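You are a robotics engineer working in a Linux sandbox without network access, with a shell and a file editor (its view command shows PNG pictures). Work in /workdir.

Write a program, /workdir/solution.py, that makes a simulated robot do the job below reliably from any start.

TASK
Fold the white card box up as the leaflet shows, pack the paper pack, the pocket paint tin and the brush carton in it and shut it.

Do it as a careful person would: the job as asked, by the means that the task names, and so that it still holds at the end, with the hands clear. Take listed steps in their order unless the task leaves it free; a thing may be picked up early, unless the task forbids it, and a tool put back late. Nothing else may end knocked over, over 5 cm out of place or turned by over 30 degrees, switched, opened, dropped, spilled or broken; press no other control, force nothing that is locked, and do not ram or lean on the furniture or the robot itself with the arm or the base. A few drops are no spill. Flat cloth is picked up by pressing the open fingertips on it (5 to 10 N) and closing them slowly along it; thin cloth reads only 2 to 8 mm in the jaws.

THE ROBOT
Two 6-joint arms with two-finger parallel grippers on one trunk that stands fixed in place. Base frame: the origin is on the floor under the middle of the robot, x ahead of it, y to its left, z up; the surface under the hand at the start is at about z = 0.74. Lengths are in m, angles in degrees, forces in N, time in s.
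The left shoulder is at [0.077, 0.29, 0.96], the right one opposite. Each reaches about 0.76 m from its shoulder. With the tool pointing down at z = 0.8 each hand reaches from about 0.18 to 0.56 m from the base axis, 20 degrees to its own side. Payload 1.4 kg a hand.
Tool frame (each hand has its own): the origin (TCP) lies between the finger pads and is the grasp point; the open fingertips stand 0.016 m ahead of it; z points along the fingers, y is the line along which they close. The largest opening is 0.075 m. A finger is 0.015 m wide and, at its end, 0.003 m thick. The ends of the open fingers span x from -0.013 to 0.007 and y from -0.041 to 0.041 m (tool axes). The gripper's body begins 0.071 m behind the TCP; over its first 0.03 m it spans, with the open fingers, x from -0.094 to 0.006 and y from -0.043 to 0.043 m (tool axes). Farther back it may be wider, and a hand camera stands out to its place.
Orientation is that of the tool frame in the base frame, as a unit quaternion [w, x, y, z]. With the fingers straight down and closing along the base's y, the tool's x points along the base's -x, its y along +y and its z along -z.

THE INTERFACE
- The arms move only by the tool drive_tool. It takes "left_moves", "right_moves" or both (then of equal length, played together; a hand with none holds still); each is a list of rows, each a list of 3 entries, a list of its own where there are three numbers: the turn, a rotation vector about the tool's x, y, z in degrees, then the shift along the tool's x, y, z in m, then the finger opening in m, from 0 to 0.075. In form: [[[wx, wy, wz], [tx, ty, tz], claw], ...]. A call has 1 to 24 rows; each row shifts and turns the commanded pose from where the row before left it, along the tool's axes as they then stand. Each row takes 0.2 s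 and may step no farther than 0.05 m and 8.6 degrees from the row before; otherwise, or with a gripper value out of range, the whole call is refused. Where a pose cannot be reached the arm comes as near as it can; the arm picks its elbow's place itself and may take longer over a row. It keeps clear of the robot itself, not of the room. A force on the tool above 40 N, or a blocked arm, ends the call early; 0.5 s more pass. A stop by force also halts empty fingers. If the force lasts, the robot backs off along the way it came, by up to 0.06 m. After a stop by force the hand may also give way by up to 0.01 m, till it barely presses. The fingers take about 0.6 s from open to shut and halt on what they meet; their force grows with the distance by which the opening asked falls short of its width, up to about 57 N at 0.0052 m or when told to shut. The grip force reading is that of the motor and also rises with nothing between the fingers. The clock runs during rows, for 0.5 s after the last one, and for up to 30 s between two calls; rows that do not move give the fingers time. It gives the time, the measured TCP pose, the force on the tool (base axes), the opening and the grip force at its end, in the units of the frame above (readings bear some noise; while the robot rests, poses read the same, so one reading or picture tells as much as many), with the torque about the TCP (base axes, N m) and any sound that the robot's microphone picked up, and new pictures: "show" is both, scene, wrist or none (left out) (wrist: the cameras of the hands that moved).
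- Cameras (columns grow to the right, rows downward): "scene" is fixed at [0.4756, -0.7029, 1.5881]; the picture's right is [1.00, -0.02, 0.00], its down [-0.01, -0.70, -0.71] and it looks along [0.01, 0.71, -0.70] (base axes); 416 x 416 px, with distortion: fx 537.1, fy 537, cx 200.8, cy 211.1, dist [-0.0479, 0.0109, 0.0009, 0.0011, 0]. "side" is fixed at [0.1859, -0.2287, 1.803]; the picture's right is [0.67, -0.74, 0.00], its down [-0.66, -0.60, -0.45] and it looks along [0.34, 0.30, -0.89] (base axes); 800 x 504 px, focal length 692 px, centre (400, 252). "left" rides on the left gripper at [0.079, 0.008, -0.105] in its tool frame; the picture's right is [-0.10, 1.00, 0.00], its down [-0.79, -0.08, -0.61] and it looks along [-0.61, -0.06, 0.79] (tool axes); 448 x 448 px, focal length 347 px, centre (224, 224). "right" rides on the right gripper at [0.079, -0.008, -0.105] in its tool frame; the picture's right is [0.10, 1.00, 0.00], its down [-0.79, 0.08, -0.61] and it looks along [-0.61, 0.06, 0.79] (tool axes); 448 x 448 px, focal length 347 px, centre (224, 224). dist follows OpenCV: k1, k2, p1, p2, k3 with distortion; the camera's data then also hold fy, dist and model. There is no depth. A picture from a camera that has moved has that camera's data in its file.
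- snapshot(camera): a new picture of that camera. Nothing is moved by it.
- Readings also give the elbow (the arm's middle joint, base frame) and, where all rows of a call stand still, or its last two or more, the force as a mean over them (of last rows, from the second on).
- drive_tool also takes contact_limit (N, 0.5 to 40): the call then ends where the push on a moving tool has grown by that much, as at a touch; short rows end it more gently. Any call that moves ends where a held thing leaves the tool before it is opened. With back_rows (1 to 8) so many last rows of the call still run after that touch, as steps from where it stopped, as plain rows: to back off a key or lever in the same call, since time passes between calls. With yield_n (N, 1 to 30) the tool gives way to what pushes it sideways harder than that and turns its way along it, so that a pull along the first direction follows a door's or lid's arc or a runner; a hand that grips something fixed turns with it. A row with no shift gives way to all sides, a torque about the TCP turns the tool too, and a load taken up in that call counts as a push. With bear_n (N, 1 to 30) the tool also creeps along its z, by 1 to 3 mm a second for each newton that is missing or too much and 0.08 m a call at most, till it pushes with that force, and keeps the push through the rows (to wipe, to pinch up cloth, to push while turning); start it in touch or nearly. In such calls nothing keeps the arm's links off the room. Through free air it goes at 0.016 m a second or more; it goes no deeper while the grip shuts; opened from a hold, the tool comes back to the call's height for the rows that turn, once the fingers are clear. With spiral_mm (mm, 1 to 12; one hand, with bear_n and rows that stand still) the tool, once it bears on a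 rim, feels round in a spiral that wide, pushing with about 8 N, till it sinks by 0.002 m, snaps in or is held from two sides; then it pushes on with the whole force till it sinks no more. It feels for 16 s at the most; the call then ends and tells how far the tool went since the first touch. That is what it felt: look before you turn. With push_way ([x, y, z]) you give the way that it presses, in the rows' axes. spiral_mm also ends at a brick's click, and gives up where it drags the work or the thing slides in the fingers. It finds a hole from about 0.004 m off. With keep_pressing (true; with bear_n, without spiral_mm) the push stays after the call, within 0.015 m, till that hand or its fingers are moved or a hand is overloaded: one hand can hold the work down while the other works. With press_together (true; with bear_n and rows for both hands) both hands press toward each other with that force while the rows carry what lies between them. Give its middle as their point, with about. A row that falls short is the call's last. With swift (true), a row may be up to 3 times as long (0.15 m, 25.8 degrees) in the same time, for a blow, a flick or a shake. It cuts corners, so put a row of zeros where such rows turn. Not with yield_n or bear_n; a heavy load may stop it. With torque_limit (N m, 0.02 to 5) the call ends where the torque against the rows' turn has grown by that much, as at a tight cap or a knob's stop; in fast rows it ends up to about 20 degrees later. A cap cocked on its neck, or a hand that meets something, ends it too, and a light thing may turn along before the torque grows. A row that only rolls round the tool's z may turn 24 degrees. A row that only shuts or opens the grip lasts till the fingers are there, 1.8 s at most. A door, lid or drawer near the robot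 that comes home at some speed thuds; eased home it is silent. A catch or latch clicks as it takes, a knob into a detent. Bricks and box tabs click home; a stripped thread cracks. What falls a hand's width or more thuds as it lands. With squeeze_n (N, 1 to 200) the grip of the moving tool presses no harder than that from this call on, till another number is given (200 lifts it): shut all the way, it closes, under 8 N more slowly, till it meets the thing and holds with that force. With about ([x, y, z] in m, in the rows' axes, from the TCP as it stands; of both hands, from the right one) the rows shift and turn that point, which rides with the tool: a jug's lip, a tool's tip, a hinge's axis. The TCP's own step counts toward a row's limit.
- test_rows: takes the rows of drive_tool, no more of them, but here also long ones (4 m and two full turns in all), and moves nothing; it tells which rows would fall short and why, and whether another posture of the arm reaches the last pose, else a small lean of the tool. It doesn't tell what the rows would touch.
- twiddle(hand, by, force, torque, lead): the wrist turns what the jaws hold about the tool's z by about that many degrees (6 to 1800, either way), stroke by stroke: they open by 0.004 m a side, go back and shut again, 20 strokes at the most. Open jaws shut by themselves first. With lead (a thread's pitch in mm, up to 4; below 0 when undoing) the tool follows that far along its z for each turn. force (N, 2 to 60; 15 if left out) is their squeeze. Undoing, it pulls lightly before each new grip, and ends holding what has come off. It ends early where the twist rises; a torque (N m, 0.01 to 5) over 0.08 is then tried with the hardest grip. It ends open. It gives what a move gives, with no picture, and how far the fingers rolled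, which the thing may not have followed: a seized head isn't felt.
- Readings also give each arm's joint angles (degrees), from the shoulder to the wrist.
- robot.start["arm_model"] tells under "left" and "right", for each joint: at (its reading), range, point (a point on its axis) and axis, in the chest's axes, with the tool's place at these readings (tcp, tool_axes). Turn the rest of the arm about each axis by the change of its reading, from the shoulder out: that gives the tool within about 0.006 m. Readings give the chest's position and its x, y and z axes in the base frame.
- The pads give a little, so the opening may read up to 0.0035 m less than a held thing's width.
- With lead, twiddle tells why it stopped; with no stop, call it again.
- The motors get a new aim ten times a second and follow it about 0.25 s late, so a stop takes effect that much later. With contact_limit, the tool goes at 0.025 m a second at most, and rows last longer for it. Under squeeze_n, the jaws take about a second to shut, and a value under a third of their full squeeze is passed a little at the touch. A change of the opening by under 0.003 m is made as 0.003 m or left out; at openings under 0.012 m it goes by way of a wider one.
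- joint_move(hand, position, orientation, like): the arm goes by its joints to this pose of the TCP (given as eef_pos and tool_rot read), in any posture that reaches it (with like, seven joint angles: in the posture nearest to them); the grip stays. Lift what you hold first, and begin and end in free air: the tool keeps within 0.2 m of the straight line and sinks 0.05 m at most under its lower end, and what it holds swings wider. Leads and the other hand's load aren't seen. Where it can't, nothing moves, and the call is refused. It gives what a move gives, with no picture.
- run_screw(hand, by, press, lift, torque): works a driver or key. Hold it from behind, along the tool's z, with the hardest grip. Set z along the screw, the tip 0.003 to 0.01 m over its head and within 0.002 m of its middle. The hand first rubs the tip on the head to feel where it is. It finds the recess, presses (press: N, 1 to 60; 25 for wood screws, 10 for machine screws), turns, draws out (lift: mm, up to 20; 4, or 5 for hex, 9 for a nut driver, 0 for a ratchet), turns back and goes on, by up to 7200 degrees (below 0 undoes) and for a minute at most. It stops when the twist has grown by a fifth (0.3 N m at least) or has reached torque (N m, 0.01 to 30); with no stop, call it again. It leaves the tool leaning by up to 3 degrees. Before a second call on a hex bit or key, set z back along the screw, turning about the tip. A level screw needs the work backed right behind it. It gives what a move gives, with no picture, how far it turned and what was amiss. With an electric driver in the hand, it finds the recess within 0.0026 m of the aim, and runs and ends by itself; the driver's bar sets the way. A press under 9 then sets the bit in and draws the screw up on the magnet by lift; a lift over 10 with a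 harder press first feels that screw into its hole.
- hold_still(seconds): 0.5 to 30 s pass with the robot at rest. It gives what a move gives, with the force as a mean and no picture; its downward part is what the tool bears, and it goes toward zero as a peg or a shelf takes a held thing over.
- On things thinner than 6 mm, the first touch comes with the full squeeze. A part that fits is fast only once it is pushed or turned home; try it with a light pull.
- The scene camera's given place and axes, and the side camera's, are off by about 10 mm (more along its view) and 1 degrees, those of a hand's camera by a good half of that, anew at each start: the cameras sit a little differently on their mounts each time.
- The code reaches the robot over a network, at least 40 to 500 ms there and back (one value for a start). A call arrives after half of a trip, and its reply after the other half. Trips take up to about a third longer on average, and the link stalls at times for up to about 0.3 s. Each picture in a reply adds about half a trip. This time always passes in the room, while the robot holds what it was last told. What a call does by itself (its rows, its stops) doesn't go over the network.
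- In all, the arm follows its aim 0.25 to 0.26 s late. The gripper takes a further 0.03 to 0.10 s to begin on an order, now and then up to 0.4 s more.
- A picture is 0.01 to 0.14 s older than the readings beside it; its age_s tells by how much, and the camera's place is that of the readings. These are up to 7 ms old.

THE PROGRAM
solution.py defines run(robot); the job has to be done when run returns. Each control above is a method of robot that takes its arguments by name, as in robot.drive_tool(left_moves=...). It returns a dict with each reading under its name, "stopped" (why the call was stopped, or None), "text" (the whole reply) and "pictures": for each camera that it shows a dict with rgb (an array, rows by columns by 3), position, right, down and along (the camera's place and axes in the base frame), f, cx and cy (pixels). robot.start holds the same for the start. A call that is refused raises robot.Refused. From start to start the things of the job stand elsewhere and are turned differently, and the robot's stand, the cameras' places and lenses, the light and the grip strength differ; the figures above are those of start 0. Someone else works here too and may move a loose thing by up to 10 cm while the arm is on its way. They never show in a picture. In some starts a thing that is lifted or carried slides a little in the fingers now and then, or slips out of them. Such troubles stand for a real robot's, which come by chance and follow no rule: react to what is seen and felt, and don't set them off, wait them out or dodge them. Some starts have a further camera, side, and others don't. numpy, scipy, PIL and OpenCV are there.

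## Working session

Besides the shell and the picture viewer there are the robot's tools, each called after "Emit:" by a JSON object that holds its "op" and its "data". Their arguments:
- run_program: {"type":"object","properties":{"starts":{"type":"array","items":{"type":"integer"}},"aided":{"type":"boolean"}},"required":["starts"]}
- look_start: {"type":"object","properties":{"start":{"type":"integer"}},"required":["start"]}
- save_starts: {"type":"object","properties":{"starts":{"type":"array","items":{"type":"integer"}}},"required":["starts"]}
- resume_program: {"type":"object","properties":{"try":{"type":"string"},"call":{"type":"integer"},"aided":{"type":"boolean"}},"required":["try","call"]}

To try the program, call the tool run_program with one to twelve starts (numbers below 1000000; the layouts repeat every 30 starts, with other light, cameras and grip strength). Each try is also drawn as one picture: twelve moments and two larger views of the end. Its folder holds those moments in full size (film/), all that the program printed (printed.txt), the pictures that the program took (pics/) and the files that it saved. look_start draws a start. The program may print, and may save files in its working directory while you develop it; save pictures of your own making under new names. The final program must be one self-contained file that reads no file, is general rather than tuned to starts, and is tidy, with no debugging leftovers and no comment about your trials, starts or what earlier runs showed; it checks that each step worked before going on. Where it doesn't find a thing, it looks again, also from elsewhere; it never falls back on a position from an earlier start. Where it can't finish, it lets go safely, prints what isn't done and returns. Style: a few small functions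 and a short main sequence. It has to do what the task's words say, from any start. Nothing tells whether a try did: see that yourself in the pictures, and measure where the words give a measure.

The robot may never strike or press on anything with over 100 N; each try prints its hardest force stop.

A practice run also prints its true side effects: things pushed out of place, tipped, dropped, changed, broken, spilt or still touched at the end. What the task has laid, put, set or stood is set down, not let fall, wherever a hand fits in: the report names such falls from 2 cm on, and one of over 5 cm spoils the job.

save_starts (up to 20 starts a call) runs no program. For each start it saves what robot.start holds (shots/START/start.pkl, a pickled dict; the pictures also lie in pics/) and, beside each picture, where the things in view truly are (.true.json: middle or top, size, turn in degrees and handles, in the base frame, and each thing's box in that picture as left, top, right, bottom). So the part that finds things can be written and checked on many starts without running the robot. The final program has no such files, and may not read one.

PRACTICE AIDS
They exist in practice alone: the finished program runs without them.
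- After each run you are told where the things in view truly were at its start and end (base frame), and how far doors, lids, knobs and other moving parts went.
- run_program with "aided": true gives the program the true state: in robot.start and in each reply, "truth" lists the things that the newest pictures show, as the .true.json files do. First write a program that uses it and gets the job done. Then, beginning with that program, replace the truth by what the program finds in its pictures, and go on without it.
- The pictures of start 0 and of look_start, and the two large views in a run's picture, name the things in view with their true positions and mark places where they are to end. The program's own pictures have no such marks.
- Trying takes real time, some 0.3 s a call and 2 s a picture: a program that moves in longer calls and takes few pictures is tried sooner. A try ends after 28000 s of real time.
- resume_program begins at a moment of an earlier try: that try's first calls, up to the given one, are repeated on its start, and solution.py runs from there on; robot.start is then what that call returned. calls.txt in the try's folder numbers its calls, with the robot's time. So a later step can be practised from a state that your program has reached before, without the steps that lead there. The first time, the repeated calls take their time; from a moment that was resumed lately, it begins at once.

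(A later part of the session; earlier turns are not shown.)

```bash
cd /workdir; cat c_box.py c_see.py
```

```text
from c_arm import *

# ---------------------------------------------------------------- the box

CARD = 0.0028


def mirrored(corners):
    return [(-x, y) for x, y in corners[::-1]]


def whole(half):
    return half + mirrored(half)


def pair(name, parent, pivot, axis, corners):
    """A panel on the right of the blank and its twin on the left."""
    twin = parent.replace("right", "left")
    return {"right " + name: (parent, pivot, axis, corners),
            "left " + name: (twin, (-pivot[0], pivot[1]), (axis[0], -axis[1]), mirrored(corners))}


# Panels of the flat blank in mm, x across and y toward the lid: parent, point and axis of the crease, corners.
PANELS = {
    "base": (None, (0, 0), (1, 0), whole([(86.5, -76.5), (86.5, 76.5)])),
    **pair("side", "base", (86.5, 0), (0, -1), [(86.5, -73.2), (136.2, -73.2), (136.2, 73.2), (86.5, 73.2)]),
    **pair("front ear", "right side", (112, -73.2), (-1, 0),
           [(89.5, -132.1), (124.1, -132.1), (134.3, -112), (134.3, -73.2), (89.5, -73.2)]),
    **pair("back ear", "right side", (112, 73.2), (1, 0),
           [(89.3, 73.2), (134.2, 73.2), (134.2, 111.4), (124.1, 131.4), (89.3, 131.4)]),
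    "front": ("base", (0, -76.5), (-1, 0), whole([(87.5, -126.6), (87.3, -76.5)])),
    "top": ("front", (0, -126.6), (-1, 0), whole([(83.4, -133.5), (83.4, -126.6)])),
    "inner": ("top", (0, -133.5), (-1, 0),
              whole([(31, -180.2), (32, -183.2), (62, -183.2), (63, -180.2), (80.6, -180.2), (83.3, -133.5)])),
    "back": ("base", (0, 76.5), (1, 0), whole([(86.2, 76.5), (86.2, 126.5)])),
    "lid": ("back", (0, 126.5), (1, 0), whole([(82.1, 126.5), (82.1, 269.6)])),
    **pair("wing", "lid", (82.1, 198), (0, -1), [(82.1, 132.7), (90.5, 136.2), (99.2, 141.8), (108.7, 153.2),
                                                  (116.6, 166.6), (123, 180.1), (122.7, 246.9), (82.1, 263.1)]),
    "flap": ("lid", (0, 269.6), (1, 0), whole([(76.3, 269.6), (64.3, 311)])),
}
SLOT = [(29, -71.2), (29, -66.9), (65, -66.9), (65, -71.2)]
NAMES = list(PANELS)


class Blank:
    """The shape of the blank: a map of its panels and points along their edges."""

    SCALE, MARGIN = 2000, 0.33

    def __init__(self):
        size = int(2 * self.MARGIN * self.SCALE)
        self.map = np.full((size, size), -1, np.int16)
        outlines = [(k, PANELS[name][3]) for k, name in enumerate(NAMES)] + [(0, SLOT), (0, mirrored(SLOT))]
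        for n, (k, corners) in enumerate(outlines):
            cv2.fillPoly(self.map, [self.cell(np.array(corners) / 1000)], k if n < len(NAMES) else -1)
        points, normals, owners = [], [], []
        for k, corners in outlines:
            for a, b in zip(np.array(corners), np.roll(corners, -1, axis=0)):
                length = np.linalg.norm(b - a)
                count = int(length / 4.2)
                for along in 1.5 + (np.arange(count) + 0.5) / max(count, 1) * (length - 3):
                    points.append([*(a + (b - a) * along / length) / 1000, 0])
                    normals.append([(b - a)[1] / length, (a - b)[0] / length, 0])
                    owners.append(k)
        self.points, self.normals, self.owners = np.array(points), np.array(normals), np.array(owners)
        beyond = self.panel_at(self.points + 0.0012 * self.normals)
        self.crease = np.where(beyond < 0, -1, np.maximum(beyond, self.owners))
        self.carries = np.eye(len(NAMES), dtype=bool)
        for k, name in enumerate(NAMES[1:], 1):
            self.carries[:, k] |= self.carries[:, NAMES.index(PANELS[name][0])]

    def cell(self, points):
        return np.clip(np.rint((points[..., :2] + self.MARGIN) * self.SCALE), 0, len(self.map) - 1).astype(np.int32)

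    def panel_at(self, points):
        cells = self.cell(points)
        return self.map[cells[..., 1], cells[..., 0]]


BLANK = Blank()


class Box:
    """The box at a place (x, y in mm, yaw) with its creases at given angles."""

    def __init__(self, place, angles):
        self.centre, self.axes = np.array([place[0] / 1000, place[1] / 1000, TABLE]), yaw(place[2])
        self.yaw, self.angles = place[2], np.array(angles, float)
        turns, shifts = [self.axes], [self.centre + CARD / 2 * UP]
        pivots, hinges = [self.centre], [UP]
        for name, angle in zip(NAMES[1:], self.angles[1:]):
            parent, pivot, axis, _ = PANELS[name]
            R, t = turns[NAMES.index(parent)], shifts[NAMES.index(parent)]
            pivots.append(R @ [pivot[0] / 1000, pivot[1] / 1000, 0] + t)
            hinges.append(R @ [*axis, 0])
            turns.append(R @ about([*axis, 0], angle))
            shifts.append(pivots[-1] - turns[-1] @ [pivot[0] / 1000, pivot[1] / 1000, 0])
        self.turns, self.shifts, self.pivots, self.hinges = map(np.array, (turns, shifts, pivots, hinges))

    def __getitem__(self, name):
        return self.angles[NAMES.index(name)]

    def at(self, x, y, z=0.0):
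        """A point given in mm in the box's axes, above the table."""
        return self.centre + self.axes @ [x, y, z] / 1000

    def first_hit(self, origin, rays):
        """The panel that each ray meets first, or -1."""
        local = np.einsum("kji,nj->kni", self.turns, rays)
        start = np.einsum("kji,kj->ki", self.turns, origin - self.shifts)[:, None]
        reach = -start[..., 2] / np.where(np.abs(local[..., 2]) < 1e-9, 1e-9, local[..., 2])
        met = BLANK.panel_at(start + reach[..., None] * local) == np.arange(len(NAMES))[:, None]
        reach = np.where(met & (reach > 0), reach, np.inf)
        return np.where(np.isfinite(reach.min(0)), reach.argmin(0), -1)

    def edges(self, camera, unsure=()):
        """Edge points that a camera sees: place, direction, panel, and whether no card lies behind them."""
        use = (BLANK.crease < 0) | (self.angles[BLANK.crease] > 30)
        use &= ~BLANK.carries[[NAMES.index(name) for name in unsure]].any(0)[BLANK.owners]
        owners = BLANK.owners[use]
        R = self.turns[owners]
        middle = np.einsum("nij,nj->ni", R, BLANK.points[use]) + self.shifts[owners]
        outward = np.einsum("nij,nj->ni", R, BLANK.normals[use])
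        rays = middle - camera.position
        facing = np.sum(R[:, :, 2] * rays, axis=1) / np.linalg.norm(rays, axis=1)
        points = middle - np.sign(facing)[:, None] * R[:, :, 2] * CARD / 2
        along = cross(R[:, :, 2], outward) * -np.sign(facing)[:, None]
        seen = (np.abs(facing) > 0.08) & camera.sees(points)
        seen[seen] = self.first_hit(camera.position, (rays - 0.002 * outward)[seen]) == owners[seen]
        aside = cross(along[seen], -rays[seen])
        aside *= 0.0015 / np.linalg.norm(aside, axis=1, keepdims=True)
        free = self.first_hit(camera.position, rays[seen] + aside) < 0
        return points[seen], along[seen], owners[seen], free
from c_box import *

# ---------------------------------------------------------------- pictures

APEX = np.array([[0.004, -0.0392, 0.0], [0.004, 0.0392, 0.0]])    # corners of the open fingers, from TIP


class Picture:
    """One picture with its camera; the camera's pose follows the calibration."""

    def __init__(self, name, data, robot):
        self.name, self.rgb = name, np.asarray(data["rgb"])
        self.focal = np.array([data["f"], data.get("fy", data["f"])])
        self.middle = np.array([data["cx"], data["cy"]]) - 0.5
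        self.dist = np.zeros(5) if data.get("dist") is None else np.array(data["dist"], float)
        self.given = squared([data["right"], data["down"], data["along"]]), np.array(data["position"], float)
        self.axes, self.position = self.given
        self.arm = getattr(robot, name, None)
        self.limbs = np.concatenate([arm.limbs() for arm in robot.arms if arm is not self.arm])
        logs = np.log(cv2.GaussianBlur(self.rgb.astype(np.float32), (0, 0), 0.6) + 12)
        self.white = logs.mean(2) - 1.5 * np.maximum(0, cv2.blur(logs[..., 1] - logs[..., 0], (2, 2)))
        self.hidden = np.zeros(self.white.shape, bool)
        if self.arm:
            self.q, self.load = self.arm.q, self.arm.load(self.arm.q)
            tip, R = self.arm.forward(self.q)[:2]
            self.given = self.given[0] @ R, R.T @ (self.given[1] - tip)
            self.hidden = self.gripper()

    def gripper(self):
        """Pixels that the hand's own dark gripper covers."""
        value = cv2.blur(self.rgb.max(2), (3, 3))
        dark = (value < np.median(value[400:]) + 32).astype(np.uint8)
        dark[:135], dark[385:] = 0, 1
        _, labels = cv2.connectedComponents(cv2.morphologyEx(dark, cv2.MORPH_OPEN, np.ones((3, 3))))
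        return cv2.dilate((labels == labels[-1, 0]).astype(np.uint8), np.ones((13, 13))) > 0

    def mount(self, error):
        """The camera's axes and place with their errors (a turn in degrees and a shift in mm, in its own axes)."""
        axes, position = self.given
        return turn(np.radians(error[:3])).T @ axes, position + axes.T @ error[3:] / 1000

    def calibrate(self, error):
        """Set the camera's pose; gives its turn and shift per unit of each error."""
        axes, position = self.mount(error[-6:])
        spins, shifts = np.zeros((0, 3)), np.zeros((0, 3))
        if self.arm:
            tip, R, points, joints = self.arm.forward(self.q + self.arm.bend(self.load, error))
            axes, position = axes @ R.T, tip + R @ position
            rates = np.radians(np.r_[np.eye(6), np.eye(6), np.eye(6)[1:4] * self.load[:, None]])
            spins, shifts = rates @ joints, rates @ cross(joints, position - points)
        self.axes, self.position = axes, position
        return np.r_[spins, np.radians(axes), np.zeros((3, 3))], np.r_[shifts, np.zeros((3, 3)), axes / 1000]

    def project(self, points):
        local = (points - self.position) @ self.axes.T
        flat = np.clip(local[..., :2] / np.maximum(local[..., 2:], 0.01), -2, 2)
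        (k1, k2, p1, p2, k3), x, y = self.dist, flat[..., 0], flat[..., 1]
        r2 = x * x + y * y
        flat = flat * (1 + r2 * (k1 + r2 * (k2 + r2 * k3)))[..., None] + np.stack(
            [2 * p1 * x * y + p2 * (r2 + 2 * x * x), p1 * (r2 + 2 * y * y) + 2 * p2 * x * y], axis=-1)
        return flat * self.focal + self.middle

    def slopes(self, points):
        """Pixels per metre that the points move."""
        return np.stack([self.project(points + 1e-4 * e) - self.project(points - 1e-4 * e)
                         for e in np.eye(3)], axis=-1) / 2e-4

    def sees(self, points):
        """Which points lie in the picture and behind no arm."""
        pixels = np.rint(self.project(points)).astype(int)
        rays = points - self.position
        depth = np.linalg.norm(rays, axis=1)
        seen = np.all((pixels > 3) & (pixels < np.array(self.white.shape[::-1]) - 4), axis=1)
        seen &= rays @ self.axes[2] > 0.6 * depth
        seen[seen] = ~self.hidden[pixels[seen, 1], pixels[seen, 0]]
        balls = self.limbs[:, :3] - self.position
        along = (rays / depth[:, None]) @ balls.T
        blocked = (np.sum(balls ** 2, axis=1) - along ** 2 < self.limbs[:, 3] ** 2) & (along > 0)
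        return seen & ~np.any(blocked & (along < depth[:, None] + 0.02), axis=1)

    def gradient(self, blur):
        """Directions of the picture's edges, of unit length where they are distinct."""
        smooth = cv2.GaussianBlur(self.white, (0, 0), blur)
        slope = np.dstack([cv2.Sobel(smooth, -1, 1, 0), cv2.Sobel(smooth, -1, 0, 1)]) / 8
        size = np.linalg.norm(slope, axis=2, keepdims=True)
        return slope / np.maximum(size, 0.1 / blur) * ~self.hidden[..., None]

    def normals(self, points, along):
        """Pixels of edge points, and the edges' outward normals there."""
        pixels = self.project(points)
        tangent = self.project(points + 1e-4 * along) - pixels
        return pixels, tangent[:, ::-1] * [-1, 1] / np.linalg.norm(tangent, axis=1, keepdims=True)

    def nearest_edges(self, pixels, normals, free, reach):
        """How far along its normal each point has an edge, and whether it has one."""
        steps = np.arange(-reach - 1.5, reach + 1.6, 0.5)
        values = 0
        for side in (-1.2, 0, 1.2):
            spots = (pixels + side * normals[:, ::-1] * [1, -1])[:, None] + steps[:, None] * normals[:, None]
            values = values + map_coordinates(self.white, [spots[..., 1], spots[..., 0]], order=1, mode="nearest") / 3
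        values = np.exp(values)
        drop = (values[:, :-4] - values[:, 4:]) / values.max(1, keepdims=True)
        drop, steps = np.where(free[:, None], drop, np.abs(drop)), steps[2:-2]
        peaks = (drop[:, 1:-1] >= drop[:, :-2]) & (drop[:, 1:-1] > drop[:, 2:])
        best = np.argmax(peaks * np.minimum(drop[:, 1:-1], 0.3 + 0.1 * drop[:, 1:-1])
                         * np.exp(-0.5 * (steps[1:-1] / reach) ** 2), axis=1)
        rows = np.arange(len(best))
        a, b, c = drop[rows, best], drop[rows, best + 1], drop[rows, best + 2]
        offsets = steps[best + 1] + 0.25 * (a - c) / np.minimum(a - 2 * b + c, -1e-9)
        return offsets, peaks[rows, best] & (b > 0.05)


def lookup(image, pixels):
    size = np.array(image.shape[1::-1])
    cells = np.clip(np.rint(pixels).astype(int), 0, size - 1)
    return image[cells[..., 1], cells[..., 0]] * np.all((pixels >= 0) & (pixels < size), axis=-1)[..., None]


def fingertips(pictures):
    """Pixels of the two open fingertips, from pictures with changing backgrounds."""
    value = np.max([cv2.blur(picture.rgb.max(2), (2, 2), anchor=(0, 0)) for picture in pictures], axis=0).astype(float)
    tips = []
    for first in (80, 260):
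        window = value[135:265, first:first + 115]
        dark = np.percentile(window[-20:], 5)
        level = dark + 0.45 * (np.percentile(window[:70], 30) - dark)
        _, labels = cv2.connectedComponents((window < level).astype(np.uint8))
        rows, columns = np.nonzero(labels == np.bincount(labels[-1], labels[-1] > 0).argmax())
        tips.append([first + 0.5 + columns[rows < rows.min() + 4].mean(), 135 + np.sort(rows)[2]])
    return np.array(tips)


# ---------------------------------------------------------------- estimation

class World:
    """Kalman filter over the errors of arms and cameras, the place of the box and its crease angles."""

    PARTS = {"left": slice(0, 21), "right": slice(21, 42), "scene": slice(42, 48), "side": slice(48, 54)}
    PLACE, ANGLES = slice(54, 57), slice(57, 57 + len(NAMES))

    def __init__(self, robot):
        self.robot = robot
        fixed = [0.8, 0.8, 0.8, 8, 8, 15]
        spread = np.r_[Arm.SPREAD, Arm.SPREAD, fixed, fixed, 30, 30, 5, np.full(len(NAMES), 0.01)]
        self.state, self.cover = np.zeros(len(spread)), np.diag(spread ** 2)
        self.publish(self.state)

    def publish(self, state):
        self.state = state
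        self.box = Box(state[self.PLACE], state[self.ANGLES])
        for arm in self.robot.arms:
            arm.error = state[self.PARTS[arm.name]]

    def reset(self, indices, values, spread):
        """Forget what is known about some numbers of the state."""
        indices, state = np.arange(len(self.state))[indices], self.state.copy()
        self.cover[indices, :] = self.cover[:, indices] = 0
        self.cover[indices, indices], state[indices] = np.square(spread), values
        self.publish(state)

    def loosen(self, distance, degrees):
        """The box may have slid."""
        self.cover[self.PLACE, self.PLACE] += np.diag(np.square([distance, distance, degrees]))

    def expect(self, name, angle, spread=4.0):
        self.reset([self.ANGLES.start + NAMES.index(name)], angle, spread)

    def linearise(self, picture, state, unsure=()):
        """Visible edge points of the box in a picture, and how their pixels change with the state."""
        box, part = Box(state[self.PLACE], state[self.ANGLES]), self.PARTS[picture.name]
        spins, shifts = picture.calibrate(state[part])
        points, along, owners, free = box.edges(picture, unsure)
        motion = np.zeros((len(points), len(state), 3))
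        motion[:, part] = -shifts - cross(spins[None], (points - picture.position)[:, None])
        motion[:, self.ANGLES] = np.radians(cross(box.hinges[None], points[:, None] - box.pivots))
        motion[:, self.ANGLES] *= BLANK.carries.T[owners][..., None]
        motion[:, self.PLACE] = np.eye(3) / 1000
        motion[:, self.PLACE.stop - 1] = motion[:, self.ANGLES.start]
        depth = np.linalg.norm(points - picture.position, axis=1)
        noise = np.hypot(1.8, 0.0012 * picture.focal[0] / depth) * np.where(free, 1.0, 1.5)
        return (*picture.normals(points, along), free, noise, picture.slopes(points) @ motion.transpose(0, 2, 1))

    def search(self, picture, unsure):
        """The state that fits best on a coarse grid over the three least certain directions."""
        pixels, normals, free, _, J = (part[::2] for part in self.linearise(picture, self.state, unsure))
        root = np.linalg.cholesky(self.cover)
        _, sizes, ways = np.linalg.svd(J.reshape(-1, len(root)) @ root / np.sqrt(len(pixels)), full_matrices=False)
        if sizes[0] < 2:
            return self.state
        pitch = max(2.0, np.prod(sizes[:3]) ** (1 / 3) / 3.5)
        grid = np.stack(np.meshgrid(*[np.arange(-int(3 * size / pitch), int(3 * size / pitch) + 1) * pitch / size
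                                      for size in sizes[:3]]), axis=-1).reshape(-1, 3)
        grid = grid[np.sum(grid ** 2, axis=1) < 10]
        moves = root @ ways[:3].T
        match = -np.sum(lookup(picture.gradient(0.7 * pitch), pixels + np.einsum("nik,gk->gni", J @ moves, grid))
                        * normals, axis=-1)
        score = np.where(free, match * np.abs(match), 0.4 * match ** 2).sum(1) - 0.5 * np.sum(grid ** 2, axis=1)
        return self.state + moves @ grid[np.argmax(score)]

    def observe(self, picture, unsure=()):
        """Fit the box's edges to a picture; gives the share of its outline that was found."""
        if picture.arm:
            first = self.PARTS[picture.name].start
            self.reset(slice(first + 6, first + 12), 0.0, Arm.SPREAD[6:12])
        if len(self.linearise(picture, self.state, unsure)[0]) < 25:
            return 0.0
        state, known = self.search(picture, unsure), np.linalg.inv(self.cover)
        for reach in (12, 8, 6, 4, 3, 2.5):
            reach *= 1.0 if picture.arm else 0.6
            pixels, normals, free, noise, J = self.linearise(picture, state, unsure)
            offsets, found = picture.nearest_edges(pixels, normals, free, reach)
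            J, step = np.einsum("ni,nik->nk", normals, J), np.zeros(len(state))
            for _ in range(4):
                misses = np.where(found, offsets, 99) - J @ step
                weights = found / (noise * (1 + (misses / (0.3 * reach + 0.3)) ** 2)) ** 2
                total = known + J.T @ (J * weights[:, None])
                step = np.linalg.solve(total, J.T @ (weights * offsets * found) + known @ (self.state - state))
            state = state + step
        share = np.sum(free & (np.abs(misses) < 1.5)) / max(np.sum(free), 15)
        surprise = (state - self.state) @ known @ (state - self.state)
        self.last = share, surprise, len(free)
        if share > 0.5 and surprise < 80:
            self.cover = np.linalg.inv(total)
            self.cover = (self.cover + self.cover.T) / 2
            self.publish(state)
            return share
        return 0.0

    def match(self, pictures, choices):
        """How well the pictures agree with each choice of crease angles."""
        scores = np.zeros(len(choices))
        for picture in pictures:
            picture.calibrate(self.state[self.PARTS[picture.name]])
            gradient = picture.gradient(2.2 if picture.arm else 1.2)
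            for k, choice in enumerate(choices):
                box = Box(self.state[self.PLACE], [choice.get(name, self.box[name]) for name in NAMES])
                points, along, _, free = box.edges(picture)
                if len(points):
                    pixels, normals = picture.normals(points, along)
                    fit = -np.sum(lookup(gradient, pixels) * normals, axis=1)
                    scores[k] += np.where(free, np.maximum(fit, 0) ** 2 - 0.4, 0.6 * (fit ** 2 - 0.12)).sum()
        return scores

    def scan(self, pictures, name):
        """Find the angle of a crease, trusting the pictures more than what was expected."""
        index, angles = self.ANGLES.start + NAMES.index(name), np.arange(0, 126, 3)
        surprise = (angles - self.state[index]) ** 2 / (self.cover[index, index] + 1)
        scores = self.match(pictures, [{name: angle} for angle in angles]) - 4 * np.log1p(surprise / 4)
        self.expect(name, angles[np.argmax(scores)], 3.0)

    def observe_fingertips(self, pictures):
        """Tie a hand's camera to its fingertips."""
        picture, seen = pictures[0], fingertips(pictures)
        last = self.PARTS[picture.name].stop

        def pixels(error):
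            picture.axes, picture.position = picture.mount(error)
            return picture.project(APEX).ravel()

        error = self.state[last - 6:last]
        H = np.zeros((4, len(self.state)))
        H[:, last - 6:last] = np.array([(pixels(error + 0.01 * e) - pixels(error)) / 0.01 for e in np.eye(6)]).T
        gain = self.cover @ H.T @ np.linalg.inv(H @ self.cover @ H.T + 0.5 * np.eye(4))
        self.cover = self.cover - gain @ H @ self.cover
        self.publish(self.state + gain @ (seen.ravel() - pixels(error)))

    def find_blank(self, pictures):
        """Look for the flat blank all over the table."""
        cell, half = 0.004, 82
        grid = np.stack(np.meshgrid(np.arange(-0.1, 1.0, cell), np.arange(-0.55, 0.8, cell), [TABLE + CARD],
                                    indexing="ij"), axis=-1)[:, :, 0]
        slopes = []
        for picture in pictures:
            picture.calibrate(self.state[self.PARTS[picture.name]])
            view = cv2.remap(picture.white, picture.project(grid).astype(np.float32), None, cv2.INTER_LINEAR)
            view = cv2.GaussianBlur(view, (0, 0), 1.3)
            slope = np.dstack([cv2.Sobel(view, -1, 0, 1), cv2.Sobel(view, -1, 1, 0)]) / 8
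            slope /= np.maximum(np.linalg.norm(slope, axis=2, keepdims=True), 0.06)
            slopes.append(slope * picture.sees(grid.reshape(-1, 3)).reshape(grid.shape[:2])[..., None])
        outer = BLANK.panel_at(BLANK.points + 0.006 * BLANK.normals) < 0
        best = (-np.inf,)
        for angle in range(-180, 180, 3):
            cells = np.rint(BLANK.points[outer] @ yaw(angle)[:2].T / cell).astype(int) + half
            pattern = np.zeros((2 * half + 1, 2 * half + 1, 2), np.float32)
            np.add.at(pattern, tuple(cells.T), -BLANK.normals[outer] @ yaw(angle)[:2].T)
            scores = [cv2.matchTemplate(slope, pattern, cv2.TM_CCORR) for slope in slopes]
            score = sum(0.2 * s + 0.8 * cv2.dilate(s, np.ones((7, 7))) for s in scores)
            i, j = np.unravel_index(score.argmax(), score.shape)
            best = max(best, (score[i, j], *1000 * grid[i + half, j + half, :2], angle))
        self.reset(self.PLACE, best[1:], [20, 20, 3])
        return sum(self.observe(picture) for picture in pictures) > 0
```

```bash
cd /workdir; cat c_job.py c_fold.py
```

```text
from c_see import *

# ---------------------------------------------------------------- moving about and looking

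PARK = {"left": (0.20, 0.47, 0.97), "right": (0.20, -0.47, 0.97)}


def azimuth(vector):
    return np.degrees(np.arctan2(vector[1], vector[0]))


def first_reachable(arm, choices):
    """The first list of (tip, orientation, ...) poses that the arm reaches all of."""
    for poses in choices:
        if all(arm.posture(*pose[:2]) is not None for pose in poses):
            return poses
    raise Failed(f"the {arm.name} hand does not reach there")


class Job(Robot):
    def __init__(self, link):
        super().__init__(link)
        self.world = World(self)
        self.fixed = [name for name in ("side", "scene") if name in link.start["pictures"]]

    @property
    def box(self):
        return self.world.box

    def picture(self, name):
        return Picture(name, self.link.snapshot(camera=name)["pictures"][name], self)

    def rise(self, arm, height):
        tip, R = arm.goal
        if tip[2] < TABLE + height - 0.003:
            self.move(arm, np.r_[tip[:2], TABLE + height], R)

    def travel(self, arm, tip, R, opening=None, height=0.1):
        """Go to a pose by way of free air."""
        self.rise(arm, height)
        above = np.r_[tip[:2], max(tip[2], TABLE + height)]
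        q = arm.posture(above, R)
        if q is None or not self.swing(arm, q, opening):
            raise Failed(f"the {arm.name} hand cannot get there")
        if tip[2] < above[2] - 0.001:
            self.move(arm, tip, R)

    def park(self, arm, height=0.1):
        tip = np.array(PARK[arm.name])
        self.travel(arm, tip, tool(azimuth(tip - arm.points[0])), OPEN, height)

    def look(self, arm):
        """Bring the estimate up to date from a hand's camera."""
        picture = self.picture(arm.name)
        self.world.observe(picture)
        self.shown = picture
        return picture

    def calibrate(self, arm, target):
        """Learn the arm's errors from several views of the blank."""
        ahead = azimuth(target - arm.points[0])
        reach = np.linalg.norm((target - arm.points[0])[:2])
        pictures = []
        for radius, height, roll, lean, aside in ((-0.06, 0.17, 0, 5, 0), (0.0, 0.13, 70, 15, 30), (0.02, 0.1, -70, 15, -30),
                                                  (-0.1, 0.1, 0, 20, 0)):
            tip = arm.points[0] * [1, 1, 0] + yaw(ahead) @ [min(reach, 0.45) + radius, 0, TABLE + height]
            self.travel(arm, tip, tool(ahead + roll, lean, ahead + aside), OPEN)
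            pictures.append(self.look(arm))
        self.world.observe_fingertips(pictures)

    def survey(self, arm, names=(), slid=(7, 1.5)):
        """Find the box again after it was handled, and the angle that some creases have kept."""
        world = self.world
        world.loosen(*slid)
        pictures = [self.picture(name) for name in (arm.name, *self.fixed[:1])]
        shares = [world.observe(picture, names) for picture in pictures]
        if names:
            for name in names[::-1]:
                world.scan(pictures, name)
            shares += [world.observe(picture) for picture in pictures]
        check(self, pictures, names, shares)

    def pin(self, arm, point, R, push=-22 * UP, back=0.07):
        """Hold the card down with the shut fingertips, which come in along their own length."""
        self.travel(arm, point + 0.012 * UP - back * R[:, 2], R, 0.0)
        self.move(arm, point + 0.012 * UP, step=0.02)
        self.follow({arm: [(point - 0.003 * UP,), (point, R, None, wrench(push))]}, step=0.008)

    def unpin(self, arm, back=0.09):
        tip, R = arm.goal
        self.retreat(arm, [(None, None, None, FREE), (tip + 0.015 * UP,), (tip + 0.02 * UP - back * R[:, 2],)])
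from dev import check
from c_job import *
import itertools
from dev import shot, status, felt, true_angle, lean as leaned

# ---------------------------------------------------------------- folding

# Panels that are raised from the table: width, and where along the crease the hand may work (mm).
FLAT = {"left side": (49.7, (30, 50, 0, -30)), "right side": (49.7, (30, 50, 0, -30)),
        "left wing": (40.7, (15,)), "right wing": (40.7, (15,)), "flap": (41.4, (0, -35)), "inner": (50.1, (0,))}


class Crease:
    """A panel whose crease lies on the table, seen in a cut across the crease."""

    def __init__(self, box, name, along=0.0, blade=1, tilt=0.0):
        k = NAMES.index(name)
        self.name, self.hold = name, (along, blade, tilt)
        self.creases = ("top", "inner") if name == "inner" else (name,)
        self.axis = box.hinges[k]
        self.out = cross(UP, self.axis)
        way = box.axes[:, 1] if abs(self.axis @ box.axes[:, 1]) > 0.5 else box.axes[:, 0]
        self.origin = np.mean([box.pivots[NAMES.index(n)] for n in self.creases], axis=0) + along / 1000 * way
        self.width, self.angle = FLAT.get(name, (50.1,))[0], sum(box[n] for n in self.creases)
        self.upright = tool(azimuth(blade * self.axis), tilt, azimuth(blade * self.axis))

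    def point(self, out, up):
        """A point out from the crease and up from the table, in mm."""
        return np.r_[self.origin[:2], TABLE] + (out * self.out + up * UP) / 1000

    def arc(self, angle, radius, behind=0.0):
        """A point on the panel folded to an angle, or behind it."""
        return self.origin + about(self.axis, angle) @ (radius * self.out - behind * UP) / 1000

    def expect(self, bot, angle, spread):
        bot.world.expect(self.name, angle - sum(bot.box[name] for name in self.creases[:-1]), spread)

    def hand(self, lean):
        """Jaws across the crease, turned about it the way that the panel folds."""
        return about(self.axis, lean) @ self.upright

    def straddle(self, inner, outer, depth=0.0):
        """Tip, turn and opening that put the inner fingertip on one point, and the outer pad on another."""
        span = outer - inner
        lean = np.degrees(np.arctan2(span[2], span @ self.out) - np.arcsin(depth / np.linalg.norm(span)))
        opening = np.sqrt(span @ span - depth ** 2)
        return inner + about(self.axis, lean) @ self.out * opening / 2, self.hand(lean), opening


def reach_crease(bot, arm, name):
    """A place along the crease and a turn of the hand at which it can do all its work there."""
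    for tilt in (0, 12, -12, 24, -24, 36):
        for along in FLAT[name][1]:
            for blade in (1, -1):
                crease = Crease(bot.box, name, along, blade, tilt)
                poses = [(28, 0, -3), (15, 75, 0), (-10, 75, 0), (10, 15, 18), (5, 20, 35), (-15, 25, 35), (-35, 5, 10)]
                if all(arm.posture(crease.point(out, up), crease.hand(lean)) is not None for out, up, lean in poses):
                    return crease
    raise Failed(f"the {name} is out of reach")


def sprung(peak):
    """The angle that a crease keeps after it was bent to a peak."""
    return max(0.68 * (peak - 18), 0.0)


def bear_down(bot, arm, tip, R, push):
    """Lower the open jaws onto the card and press."""
    bot.follow({arm: [(np.r_[tip[:2], arm.goal[0][2]], R, OPEN), (tip + 0.012 * UP,)]}, step=0.02)
    return bot.follow({arm: [(tip - 0.001 * UP,), (tip - 0.002 * UP, R, OPEN, push)]}, step=0.006, swing=4)


def lift_off(bot, arm, crease):
    tip = arm.goal[0]
    bot.retreat(arm, [(None, None, OPEN, arm.push / 2), (None, None, OPEN, FREE), (tip + 0.01 * UP,), (tip + 0.015 * UP,),
                      (crease.point(12, 75), crease.hand(0))])


def prise(bot, arm, crease, most=46, squeeze=12):
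    """Lift a panel by its edge, with the inner fingertip holding the card down."""
    start = crease.angle if crease.angle > 4 else 0
    edge = crease.arc(start, crease.width, 1.4)
    depth = edge[2] - TABLE
    inner = edge + (CARD - depth) * UP - (OPEN - 0.007) * crease.out
    tip, R, _ = crease.straddle(inner, edge + 0.007 * crease.out, depth)
    bear_down(bot, arm, tip, R, wrench(-19 * UP, 0.5 * (inner - tip)))
    tip, R, span = crease.straddle(inner, edge, depth)
    bot.follow({arm: [(tip - 0.002 * UP, R, span - 0.015)] * 3}, squeeze_n=squeeze)
    t = '%.0f/%.0f gf%.0f' % (1000 * arm.width, 1000 * span, arm.grip)
    crease.expect(bot, crease.angle + 3, 6)
    if arm.width > span - 0.011:
        inner = edge + (CARD - depth) * UP - arm.width * crease.out
        steps = []
        for share in np.linspace(1, 6, 6) / 6:
            angle = start + most * share
            edge = crease.arc(angle, crease.width, 1.4)
            tip, R, span = crease.straddle(inner, edge, depth)
            raising = about(crease.axis, angle) @ UP * 4 * min((angle - start) / 15, 1)
            steps.append((tip - 0.002 * UP, R, span - 0.015,
                          wrench(-27 * UP - 4.5 * share * crease.out, inner - tip) + wrench(raising, edge - tip)))
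        bot.play({arm: arm.track(steps, 0.05, 16)})
        if arm.grip > 2:
            R = arm.pose[1]
            height = 0.004 + arm.width * abs(R[2, 1]) + depth * abs(R[2, 2])
            crease.expect(bot, max(sprung(np.degrees(np.arcsin(min(1000 * height / crease.width, 1)))), start), 3)
        print('  prise', t, 'lean %.0f g%.0f/%.0f gf%.0f' % (leaned(bot, arm, crease), 1000 * arm.width, 1000 * arm.opening, arm.grip),
              [true_angle(bot, n) for n in crease.creases], 'guess %.0f' % bot.box[crease.name])
    lift_off(bot, arm, crease)


def pinch(bot, arm, crease):
    """Close the jaws on a raised panel while they lift it; gives how far from the crease they hold it, or None."""
    R = crease.hand(0)
    depth = min(crease.arc(crease.angle, crease.width, 1.4)[2] - TABLE - 0.004, 0.03)

    def pose(angle, gap=None):
        slant = np.radians(angle)
        gap = depth / np.tan(slant) + CARD / np.sin(slant) if gap is None else gap
        return crease.arc(angle, crease.width, 1.4) - depth * UP - crease.out * gap / 2, R, max(gap - 0.003, 0)

    tip = pose(crease.angle, OPEN - 0.026)[0]
    bot.follow({arm: [(np.r_[tip[:2], arm.goal[0][2]], R, OPEN), (tip,)]}, step=0.015)
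    angles = np.degrees(np.arctan2(1, np.linspace(1 / np.tan(np.radians(crease.angle)), 0, 9)))
    bot.follow({arm: [pose(angle) for angle in angles]}, step=0.012)
    bot.follow({arm: [(None, None, 0.0)] * 4})
    status(bot, 'pinched %.0f gf%.0f' % (1000 * depth, arm.grip), [arm])
    return crease.width - 1000 * depth if arm.width > 0.001 else None


def bend(bot, arm, crease, radius, start, end):
    """Turn a pinched panel about its crease."""
    angles = np.linspace(start, end, int(abs(end - start) / 6) + 2)[1:]
    push = np.r_[-2 * UP, 0.3 * crease.axis] if end > 90 else FREE
    bot.follow({arm: [(crease.arc(angle, radius), crease.hand(angle - 90), 0.0, push) for angle in angles]}, swing=8)
    crease.expect(bot, sprung(max(start, end)), 8)


def crush(bot, arm, crease, most, hold=3, press=25):
    """Push a standing panel over with the outer finger, while the inner fingertip holds the card down."""
    radius = 0.6 * crease.width
    depth = (crease.width - radius) / 1000
    inner = crease.point(-crease.width - 3, 2.8)
    steps = []
    for angle in np.linspace(crease.angle, most, 12):
        by_edge = crease.straddle(inner, crease.arc(angle, crease.width, 1.4), depth)
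        tip, R, span = by_edge if angle < 122 else crease.straddle(inner, crease.arc(angle, radius, 1.4))
        outer = 2 * tip - inner
        load = np.interp(angle, [crease.angle, 100, 150], [0, 5, 11]) * (about(crease.axis, angle) @ UP)
        steps.append((tip, R, span - 0.001, wrench(-press * UP - load, inner - tip) + wrench(load, outer - tip)))
    R = steps[0][1]
    tip = inner + OPEN / 2 * unit(steps[0][0] - inner)
    bear_down(bot, arm, tip, R, wrench(-19 * UP, inner - tip))
    bot.play({arm: arm.track(steps, 0.05, 12)})
    bot.link.hold_still(seconds=hold)
    status(bot, 'crushed %.0f gf%.0f' % (leaned(bot, arm, crease), arm.grip), [arm])
    bot.play({arm: arm.track([(*step[:3], step[3] * share) for step, share in zip(steps[::-2], (1, 1, 0.8, 0.6, 0.4))], 0.05, 12)})
    crease.expect(bot, sprung(most - 5), 8)
    lift_off(bot, arm, crease)


def let_go(bot, arm):
    tip = arm.goal[0]
    bot.follow({arm: [(tip, None, 0.03, FREE)] * 2 + [(tip, None, OPEN), (np.r_[tip[:2], TABLE + 0.08],)]})


def find_crease(bot, arm, name):
    """Hover over a panel and measure it."""
    crease = reach_crease(bot, arm, name)
    bot.travel(arm, crease.point(12, 75), crease.hand(0), OPEN, 0.075)
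    bot.survey(arm, crease.creases)
    return Crease(bot.box, name, *crease.hold)


def take_panel(bot, arm, name):
    """Raise a panel until the jaws hold it upright; gives its crease and the radius held."""
    for _ in range(5):
        crease = find_crease(bot, arm, name)
        if crease.angle < 23:
            prise(bot, arm, crease)
        elif radius := pinch(bot, arm, crease):
            crease.expect(bot, sprung(90), 8)
            return crease, radius
        else:
            crease.expect(bot, crease.angle, 12)
            let_go(bot, arm)
    raise Failed(f"the {name} does not come up")


def fold_panel(bot, arm, name, least, peak):
    """Fold a panel so far past upright that it keeps the least angle when it springs back."""
    for _ in range(9):
        crease = find_crease(bot, arm, name)
        if crease.angle > least:
            return
        if crease.angle < 23:
            prise(bot, arm, crease)
        elif crease.angle > 60:
            crush(bot, arm, crease, peak)
        else:
            if radius := pinch(bot, arm, crease):
                most = 120
                while most < 130 and arm.posture(crease.arc(most + 5, radius), crease.hand(most - 80)) is not None:
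                    most += 5
                bend(bot, arm, crease, radius, 90, most)
                bot.link.hold_still(seconds=4)
                status(bot, 'bent %d' % most, [arm])
                bend(bot, arm, crease, radius, most, 90)
            else:
                crease.expect(bot, crease.angle, 12)
            let_go(bot, arm)
    raise Failed(f"the {name} does not stay up")


def carry(bot, arm, place):
    """Slide the box that the hand holds to another place."""
    world, (tip, R), centre = bot.world, arm.goal, bot.box.centre
    start = world.state[world.PLACE].copy()
    change = np.r_[place[:2] - start[:2], wrap(place[2] - start[2])]
    shares = np.linspace(0, 1, 3 + int(abs(change[2]) / 10))[1:]
    bot.follow({arm: [(centre + np.r_[change[:2], 0] * share / 1000 + yaw(change[2] * share) @ (tip - centre),
                       yaw(change[2] * share) @ R) for share in shares]}, step=0.012, swing=4)
    world.reset(world.PLACE, start + change, [6, 6, 2])


def ear_pose(box, name, angle, flip, height=22):
    """The jaws on an ear that is turned by an angle."""
    across, along = 1 if "right" in name else -1, 1 if "back" in name else -1
    way = yaw(across * along * angle) @ box.axes[:, 1] * along
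    return box.at(86.5 * across, 73.2 * along, height) + 0.035 * way, tool(azimuth(way) + flip)


def plan_ear(bot, name, most):
    """The turn of the left hand on an ear and the right hand's hold on the card that leave most room between them."""
    box, plans = bot.box, []
    for flip in (0, 180):
        postures = [bot.left.posture(*ear_pose(box, name, angle, flip, height))
                    for angle in np.linspace(0, most, 6) for height in (22, 75)]
        if any(q is None for q in postures):
            continue
        swept = np.concatenate([bot.left.hull(q) for q in postures])
        for across, lean, toward in itertools.product((0, 40, -40), (30, 45), (90, 60, 120)):
            R = box.axes @ tool(90, lean, toward)
            q = bot.right.posture(box.at(across, -105 if "back" in name else -160, 2.8), R)
            if q is not None:
                plans.append((min(clearance(swept, bot.right.hull(q)), 0.04), -len(plans), flip, across, R))
    if not plans:
        raise Failed(f"the {name} is out of reach")
    return max(plans)


def fold_ear(bot, name, most=135):
    """Pinch an ear and turn it into the box, while the right hand holds the card down."""
    arm, start = bot.left, bot.box[name]
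    room, _, flip, across, R = plan_ear(bot, name, most)
    print('  plan', name, round(1000 * room), flip, across)

    def pose(angle, height=22):
        return ear_pose(bot.box, name, angle, flip, height)

    bot.travel(arm, *pose(start, 75), 0.06, 0.075)
    bot.survey(arm)
    bot.pin(bot.right, bot.box.at(across, -105 if "back" in name else -160, 2.8), R)
    bot.move(arm, *pose(start), step=0.02)
    bot.move(arm, opening=0.0)
    status(bot, 'ear', [arm])
    bot.follow({arm: [pose(angle) for angle in np.linspace(start, most, 19)[1:]]}, swing=8)
    bot.link.hold_still(seconds=4)
    status(bot, 'turned', [arm])
    bot.follow({arm: [pose(angle) for angle in np.linspace(most, 80, 8)[1:]]}, swing=8)
    bot.follow({arm: [(None, None, 0.04)] * 3 + [pose(80, 75)]})
    bot.unpin(bot.right)
    bot.world.expect(name, sprung(most), 10)
    bot.survey(arm, (name,))
```

```bash
cd /workdir; cat c_roll.py dev.py solution.py; ls runs | tail -20
```

```text
from c_fold import *
from dev import shot, save

# ---------------------------------------------------------------- the rolled front wall


def sideways(degrees):
    return np.array([np.cos(np.radians(degrees)), np.sin(np.radians(degrees))])


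def front_pose(box, tilt, y, z, lean, opening, *push):
    """The jaws across the front wall, with the outer fingertip at (y, z) and a push (y, z)."""
    R = about(box.axes[:, 0], lean) @ box.axes @ tool(0, tilt, 0)
    return box.at(-25, *([y, z] + opening / 2 * sideways(lean))), R, opening / 1000, wrench(box.axes @ [0, *push])


def raising(box, tilt):
    """The outer finger gets under the front wall and swings it up."""
    start, keys = max(box["front"], 0), []
    for angle in np.linspace(start, 83, 10):
        along, normal = sideways(180 - angle), sideways(90 - angle)
        y, z = [-70.5, -5.6] + np.interp(angle, [0, 45], [57, 51]) * along - 1.4 * normal
        force = np.interp(angle - start, [0, 15], [0, 4]) * normal - 2 * along * (angle < 50)
        keys.append([min(y, -83), max(z, 0.5), np.interp(angle, [45, 83], [42, 54]), 75, *force])
    y, z = keys[0][:2]
    return [front_pose(box, tilt, *key) for key in [[y - 18, z + 25, 42, 75, 0, 0], [y - 15, z, 42, 75, 0, -1]] + keys]


def hooking(box, tilt):
    """The inner fingertip comes down on the roll, while the outer one stays behind the front wall."""
    keys = [[-83, 42, 55, opening, 3, 0] for opening in (75, 65, 55, 45, 37)]
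    return [front_pose(box, tilt, *key) for key in keys + [[-85, 35, 52, 34, 1, -6], [-86, 31, 50, 33, 0, -12]]]


def tucking(box, R):
    """Shut fingertips push the inner wall round."""
    path = []
    for angle in (-25, 0, 15, 30, 45, 60, 75, 88):
        crease = np.array([np.interp(angle, [20, 90], [-80, -71]), np.interp(angle, [0, 90], [57, 53])])
        normal = sideways(90 - angle)
        force = -np.interp(angle, [-25, 0], [0, 6]) * normal - [1.5, 0]
        path.append((box.at(30, *(crease + 38 * sideways(-angle) + 3.5 * normal)), R, 0.0, wrench(box.axes @ [0, *force])))
    return path


def plan_roll(bot):
    box = bot.box
    for tilt in (0, 10, 20, 30):
        if all(bot.right.posture(*pose[:2]) is not None for pose in raising(box, tilt)[::2] + hooking(box, tilt)):
            return tilt, box.axes @ tool(0, 32, -90)
    raise Failed("the front wall is out of reach")


def roll_front(bot):
    left, right = bot.arms
    tilt, R = plan_roll(bot)
    H = np.concatenate([right.hull(right.posture(*p[:2])) for p in hooking(bot.box, tilt)[-2:]])
    print('  plan', tilt, [round(1000 * clearance(H, left.hull(left.posture(*p[:2])))) for p in tucking(bot.box, R)])
    bot.pin(left, bot.box.at(20, 25, 2.8), R, bot.box.axes @ [0, -2, -22], 0.03)
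    tip, Q = raising(bot.box, tilt)[0][:2]
    bot.travel(right, tip + 0.03 * UP, Q, OPEN, 0.1)
    bot.survey(right, ("front",))
    bot.follow({right: raising(bot.box, tilt)}, step=0.01)
    bot.guide(right, hooking(bot.box, tilt), (3, 4)); shot(bot, right, 'hook')
    bot.tilt, bot.R = tilt, R; save(bot)


def roll_rest(bot):
    left, right = bot.arms
    box, tilt, R = bot.box, bot.tilt, bot.R
    path = tucking(box, R)
    bot.follow({left: [(None, None, None, FREE), (box.at(20, 25, 20),), (box.at(30, -15, 80),)]}, step=0.015)
    shot(bot, left, 'over')
    bot.guide(left, path[:5], (4, 6)); shot(bot, right, 'half'); status(bot, 'right', [right])
    bot.move(right, *front_pose(box, tilt, -82, 27, 48, 30, 3, -14), step=0.005); status(bot, 'right', [right])
    bot.guide(left, path[5:], (4, 4)); shot(bot, right, 'home'); shot(bot, left, 'home'); save(bot)
    for force in (20, 26, 32):
        bot.move(right, *front_pose(box, tilt, -80, 25, 48, 29, 4, -force), step=0.005)
        status(bot, 'press %s' % [true_angle(bot, n) for n in ('front', 'top', 'inner')], [right, left])
    shot(bot, right, 'pressed')
import pickle, numpy as np
np.set_printoptions(precision=4,suppress=True,linewidth=200)
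SHORT={'left side':'L','right side':'R','left back ear':'LB','right back ear':'RB','left front ear':'LF','right front ear':'RF','back wall':'back','front wall':'front','wall top':'top','inner wall':'inner','lid':'lid','lid flap':'flap','left lid wing':'LW','right lid wing':'RW'}
class Link:
    """wraps the robot: counts calls, keeps the newest truth, prints remarks"""
    def __init__(s,robot,n=0):
        s.r=robot;s.start=robot.start;s.Refused=robot.Refused;s.n=n;s.truth={};s.seen={};s.note(robot.start)
    def note(s,r):
        for t in r.get('truth') or []:
            k=t['name'].replace('white card box ','');k=SHORT.get(k,k);s.truth[k]=t;s.seen[k]=s.n
    def __getattr__(s,name):
        def call(**kw):
            s.n+=1;r=getattr(s.r,name)(**kw);s.note(r)
            if r['stopped']: print('  STOP',s.n,r['stopped'][:200])
            if name!='test_rows':
              for l in r['text'].split('\n'):
                if any(w in l for w in('short','sound','heard','click','thud')): print('  !',s.n,l[:220])
            return r
        return call
    def angles(s):
        old=s.__dict__.setdefault('old',{});new={k:t['now'] for k,t in s.truth.items() if 'now' in t and abs(t['now']-old.get(k,0))>2.5};old.update(new)
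        return ' '.join('%s=%.0f'%x for x in new.items())
    def box(s):
        t=s.truth['white card box'];c=np.array(t['centre']);c[2]=0.74
        a=np.radians(t['yaw']);return c,np.array([[np.cos(a),-np.sin(a),0],[np.sin(a),np.cos(a),0],[0,0,1]])
def status(bot,t='',arms=None):
    L=bot.link;c,B=L.box();x=L.truth['white card box']
    f=lambda a:'%s%s F%s g%.0f'%(a.name[0],np.round(1000*B.T@(a.pose[0]-c),1),np.round(B.T@a.force).astype(int),1000*a.width)
    print(L.n,t,*[f(a) for a in arms or bot.arms],L.angles(),'|',x['centre'],x['yaw'],x['tilt'])
def snap(bot,*cams):
    for c in cams: r=bot.link.snapshot(camera=c)
    return r['pictures'].get(c)
def save(bot,extra=None):
    pickle.dump(([a.__dict__ for a in bot.arms],extra,bot.link.truth),open(f'state_{bot.link.n}.pkl','wb'));print('saved at',bot.link.n)
def restore(bot,run,n):
    A,extra,truth=pickle.load(open(f'/workdir/runs/{run}/state_{n}.pkl','rb'))
    for a,d in zip(bot.arms,A): a.__dict__.update(d)
    bot.link.n=n;bot.link.seen={**{k:0 for k in truth},**{k:n for k in bot.link.truth}};bot.link.truth={**truth,**bot.link.truth};return extra
CAL18={'left':[-1.4,1.4,-1.,3.9,-1.,-0.6,-0.02,-0.4,1.04,0.7,-0.1,-0.4,5.5,-2,-1.7],'right':[0.2,2.,-1.1,1.3,2.2,0.7,-0.09,-0.02,0.2,-0.2,0.1,0.7,-8.6,-1.3,3.5]}
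def draw(w,p,scale=1):
    import cv2
    px,n,free,_,_=w.linearise(p,w.state);im=cv2.resize(p.rgb[...,::-1].copy(),None,fx=scale,fy=scale)
    for u,k,f in zip((px+0.5)*scale-0.5,n,free):
        cv2.line(im,tuple(np.rint(u*16).astype(int)),tuple(np.rint((u+2*k)*16).astype(int)),(0,0,255) if f else (255,0,0),1,cv2.LINE_AA,4)
    return im
import os,time
START=int(os.getcwd().split('start')[-1]) if 'start' in os.getcwd() else -1
def save(bot,extra=None):
    w=bot.world
    pickle.dump(([a.__dict__ for a in bot.arms],{k:v for k,v in bot.__dict__.items() if k not in('link','left','right','arms','reply','world','shown')},bot.link.truth,w.state,w.cover),open(f'state_{bot.link.n}.pkl','wb'));print('saved at',bot.link.n)
def restore(bot,run,n):
    A,extra,truth,x,P=pickle.load(open(f'/workdir/runs/{run}/state_{n}.pkl','rb'))
    for a,d in zip(bot.arms,A): a.__dict__.update(d)
    bot.__dict__.update(extra);bot.world.cover=P;bot.world.publish(x)
    bot.link.n=n;bot.link.seen={**{k:0 for k in truth},**{k:n for k in bot.link.truth}};bot.link.truth={**truth,**bot.link.truth}
def status(bot,t='',arms=None):
    L=bot.link;c,B=bot.box.centre,bot.box.axes;x=L.truth.get('white card box')
    f=lambda a:'%s%s F%s g%.0f'%(a.name[0],np.round(1000*B.T@(a.pose[0]-c)).astype(int),np.round(B.T@a.force).astype(int),1000*a.width)
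    e='' if not x else '| %.0f %.0f %.0f t%s'%(1000*(x['centre'][0]-c[0]),1000*(x['centre'][1]-c[1]),(x['yaw']-bot.box.yaw+180)%360-180,x['tilt'])
    print(L.n,t,*[f(a) for a in arms or []],L.angles(),e)

def felt(a):
    """force that the tip exerts, from the joint errors"""
    G=a.give(a.q)[:,:3];e=getattr(a,'sent',a.q)-a.q;W=1/np.array([0.35,1.25,0.8,0.55,0.7,0.6])
    return np.linalg.lstsq(G*W[:,None],e*W,rcond=None)[0]
def status(bot,t='',arms=None):
    L=bot.link;c,B=bot.box.centre,bot.box.axes;x=L.truth.get('white card box')
    i=lambda v:','.join('%.0f'%k for k in v)
    f=lambda a:'%s(%s)F(%s)g%.0f'%(a.name[0],i(1000*B.T@(a.pose[0]-c)),i(B.T@felt(a)),1000*a.width)
    e='' if not x else '| %.0f %.0f %.0f t%s'%(1000*(x['centre'][0]-c[0]),1000*(x['centre'][1]-c[1]),(x['yaw']-bot.box.yaw+180)%360-180,x['tilt'])
    print(L.n,t,*[f(a) for a in arms or []],L.angles(),e)
def sync(bot,spread=3):
    """feed the true crease angles"""
    M={'L':'left side','R':'right side','LB':'left back ear','RB':'right back ear','LF':'left front ear','RF':'right front ear','LW':'left wing','RW':'right wing'}
    for k,t in bot.link.truth.items():
        n=M.get(k,k)
        if 'now' in t and n in NAMES: bot.world.expect(n,t['now'],spread if abs(t['now'])>3 else 0.5)
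from c_box import NAMES

LOG=[]
def logtau(bot,a):
    from c_arm import cross,TIP
    r=bot.reply;tip,R,pts,ax=a.forward(a.q);tcp=tip-R@TIP
    tau=cross(ax,tcp-pts)@np.array(r[a.name+'_ft_force'])+ax@np.array(r[a.name+'_wrist_torque'])
    LOG.append((tau,a.sent-a.q,a.q));pickle.dump(LOG,open('tau.pkl','wb'))
def lean(bot,a,c):
    z=a.pose[1][:,2];return np.degrees(np.arctan2(z@c.out,-z[2]))

KEY={'left side':'L','right side':'R','left back ear':'LB','right back ear':'RB','left front ear':'LF','right front ear':'RF','left wing':'LW','right wing':'RW'}
def true_angle(bot,n): return bot.link.truth.get(KEY.get(n,n),{}).get('now',np.nan)
def check(bot,pictures,names,shares):
    import cv2
    w=bot.world
    print(bot.link.n,'see',*['%s %.0f/%.0f'%(KEY.get(n,n),bot.box[n],true_angle(bot,n)) for n in names],'at %.0f %.0f %.0f'%tuple(w.state[w.PLACE]),np.round(shares,1) if min(shares)<0.6 else '')
    for p in pictures: cv2.imwrite('see_%03d_%s.jpg'%(bot.link.n,p.name),draw(w,p))
    pickle.dump((pictures,w.state,w.cover,names,[true_angle(bot,n) for n in NAMES]),open('see_%03d.pkl'%bot.link.n,'wb'))
    if FIX:
        for n in names:
            if abs(bot.box[n]-true_angle(bot,n))>6: w.expect(n,true_angle(bot,n),2)
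FIX=False

def restore_see(bot,run,n,base=('016_start18',18)):
    """state from a survey's pickle"""
    restore(bot,*base)
    P,x,C,names,tr=pickle.load(open(f'/workdir/runs/{run}/see_{n:03d}.pkl','rb'))
    getattr(bot,P[0].name).__dict__.update(P[0].arm.__dict__)
    bot.world.cover=C;bot.world.publish(x);bot.link.n=n
SHOTS=[]
def shot(bot,arm,label,crop=(110,330,70,380)):
    import cv2
    from mont import mont
    name=arm if isinstance(arm,str) else arm.name
    p=bot.picture(name);p.calibrate(bot.world.state[bot.world.PARTS[name]])
    im=draw(bot.world,p)
    if p.arm and crop: im=im[crop[0]:crop[1],crop[2]:crop[3]]
    SHOTS.append((im,'%d %s %s'%(bot.link.n,label,'')))
    mont([s[0] for s in SHOTS],'shots.png',4 if im.shape[1]<450 else 2,1.0,[s[1] for s in SHOTS])
import sys; sys.path.insert(0,'/workdir')
from c_roll import *
from dev import *
def run(robot):
    bot=Job(Link(robot));L,R=bot.arms;w=bot.world
    restore(bot,'039_start18',149);bot.link.angles()
    c=find_crease(bot,L,'right side')
    crush(bot,L,c,155)
    fold_panel(bot,L,'left side',85,155)
    fold_panel(bot,L,'left wing',86,155)
    fold_panel(bot,L,'right wing',86,155)
    fold_panel(bot,L,'flap',94,165)
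    save(bot)
034_start18
035_start18
036_start18
037_start18
038_start18
039_start18
040_start18
041_start18
042_start18
043_start18
044_start18
045_start18
046_start18
047_start18
048_start18
049_start18
050_start18
051_start18
052_start18
053_start18
```

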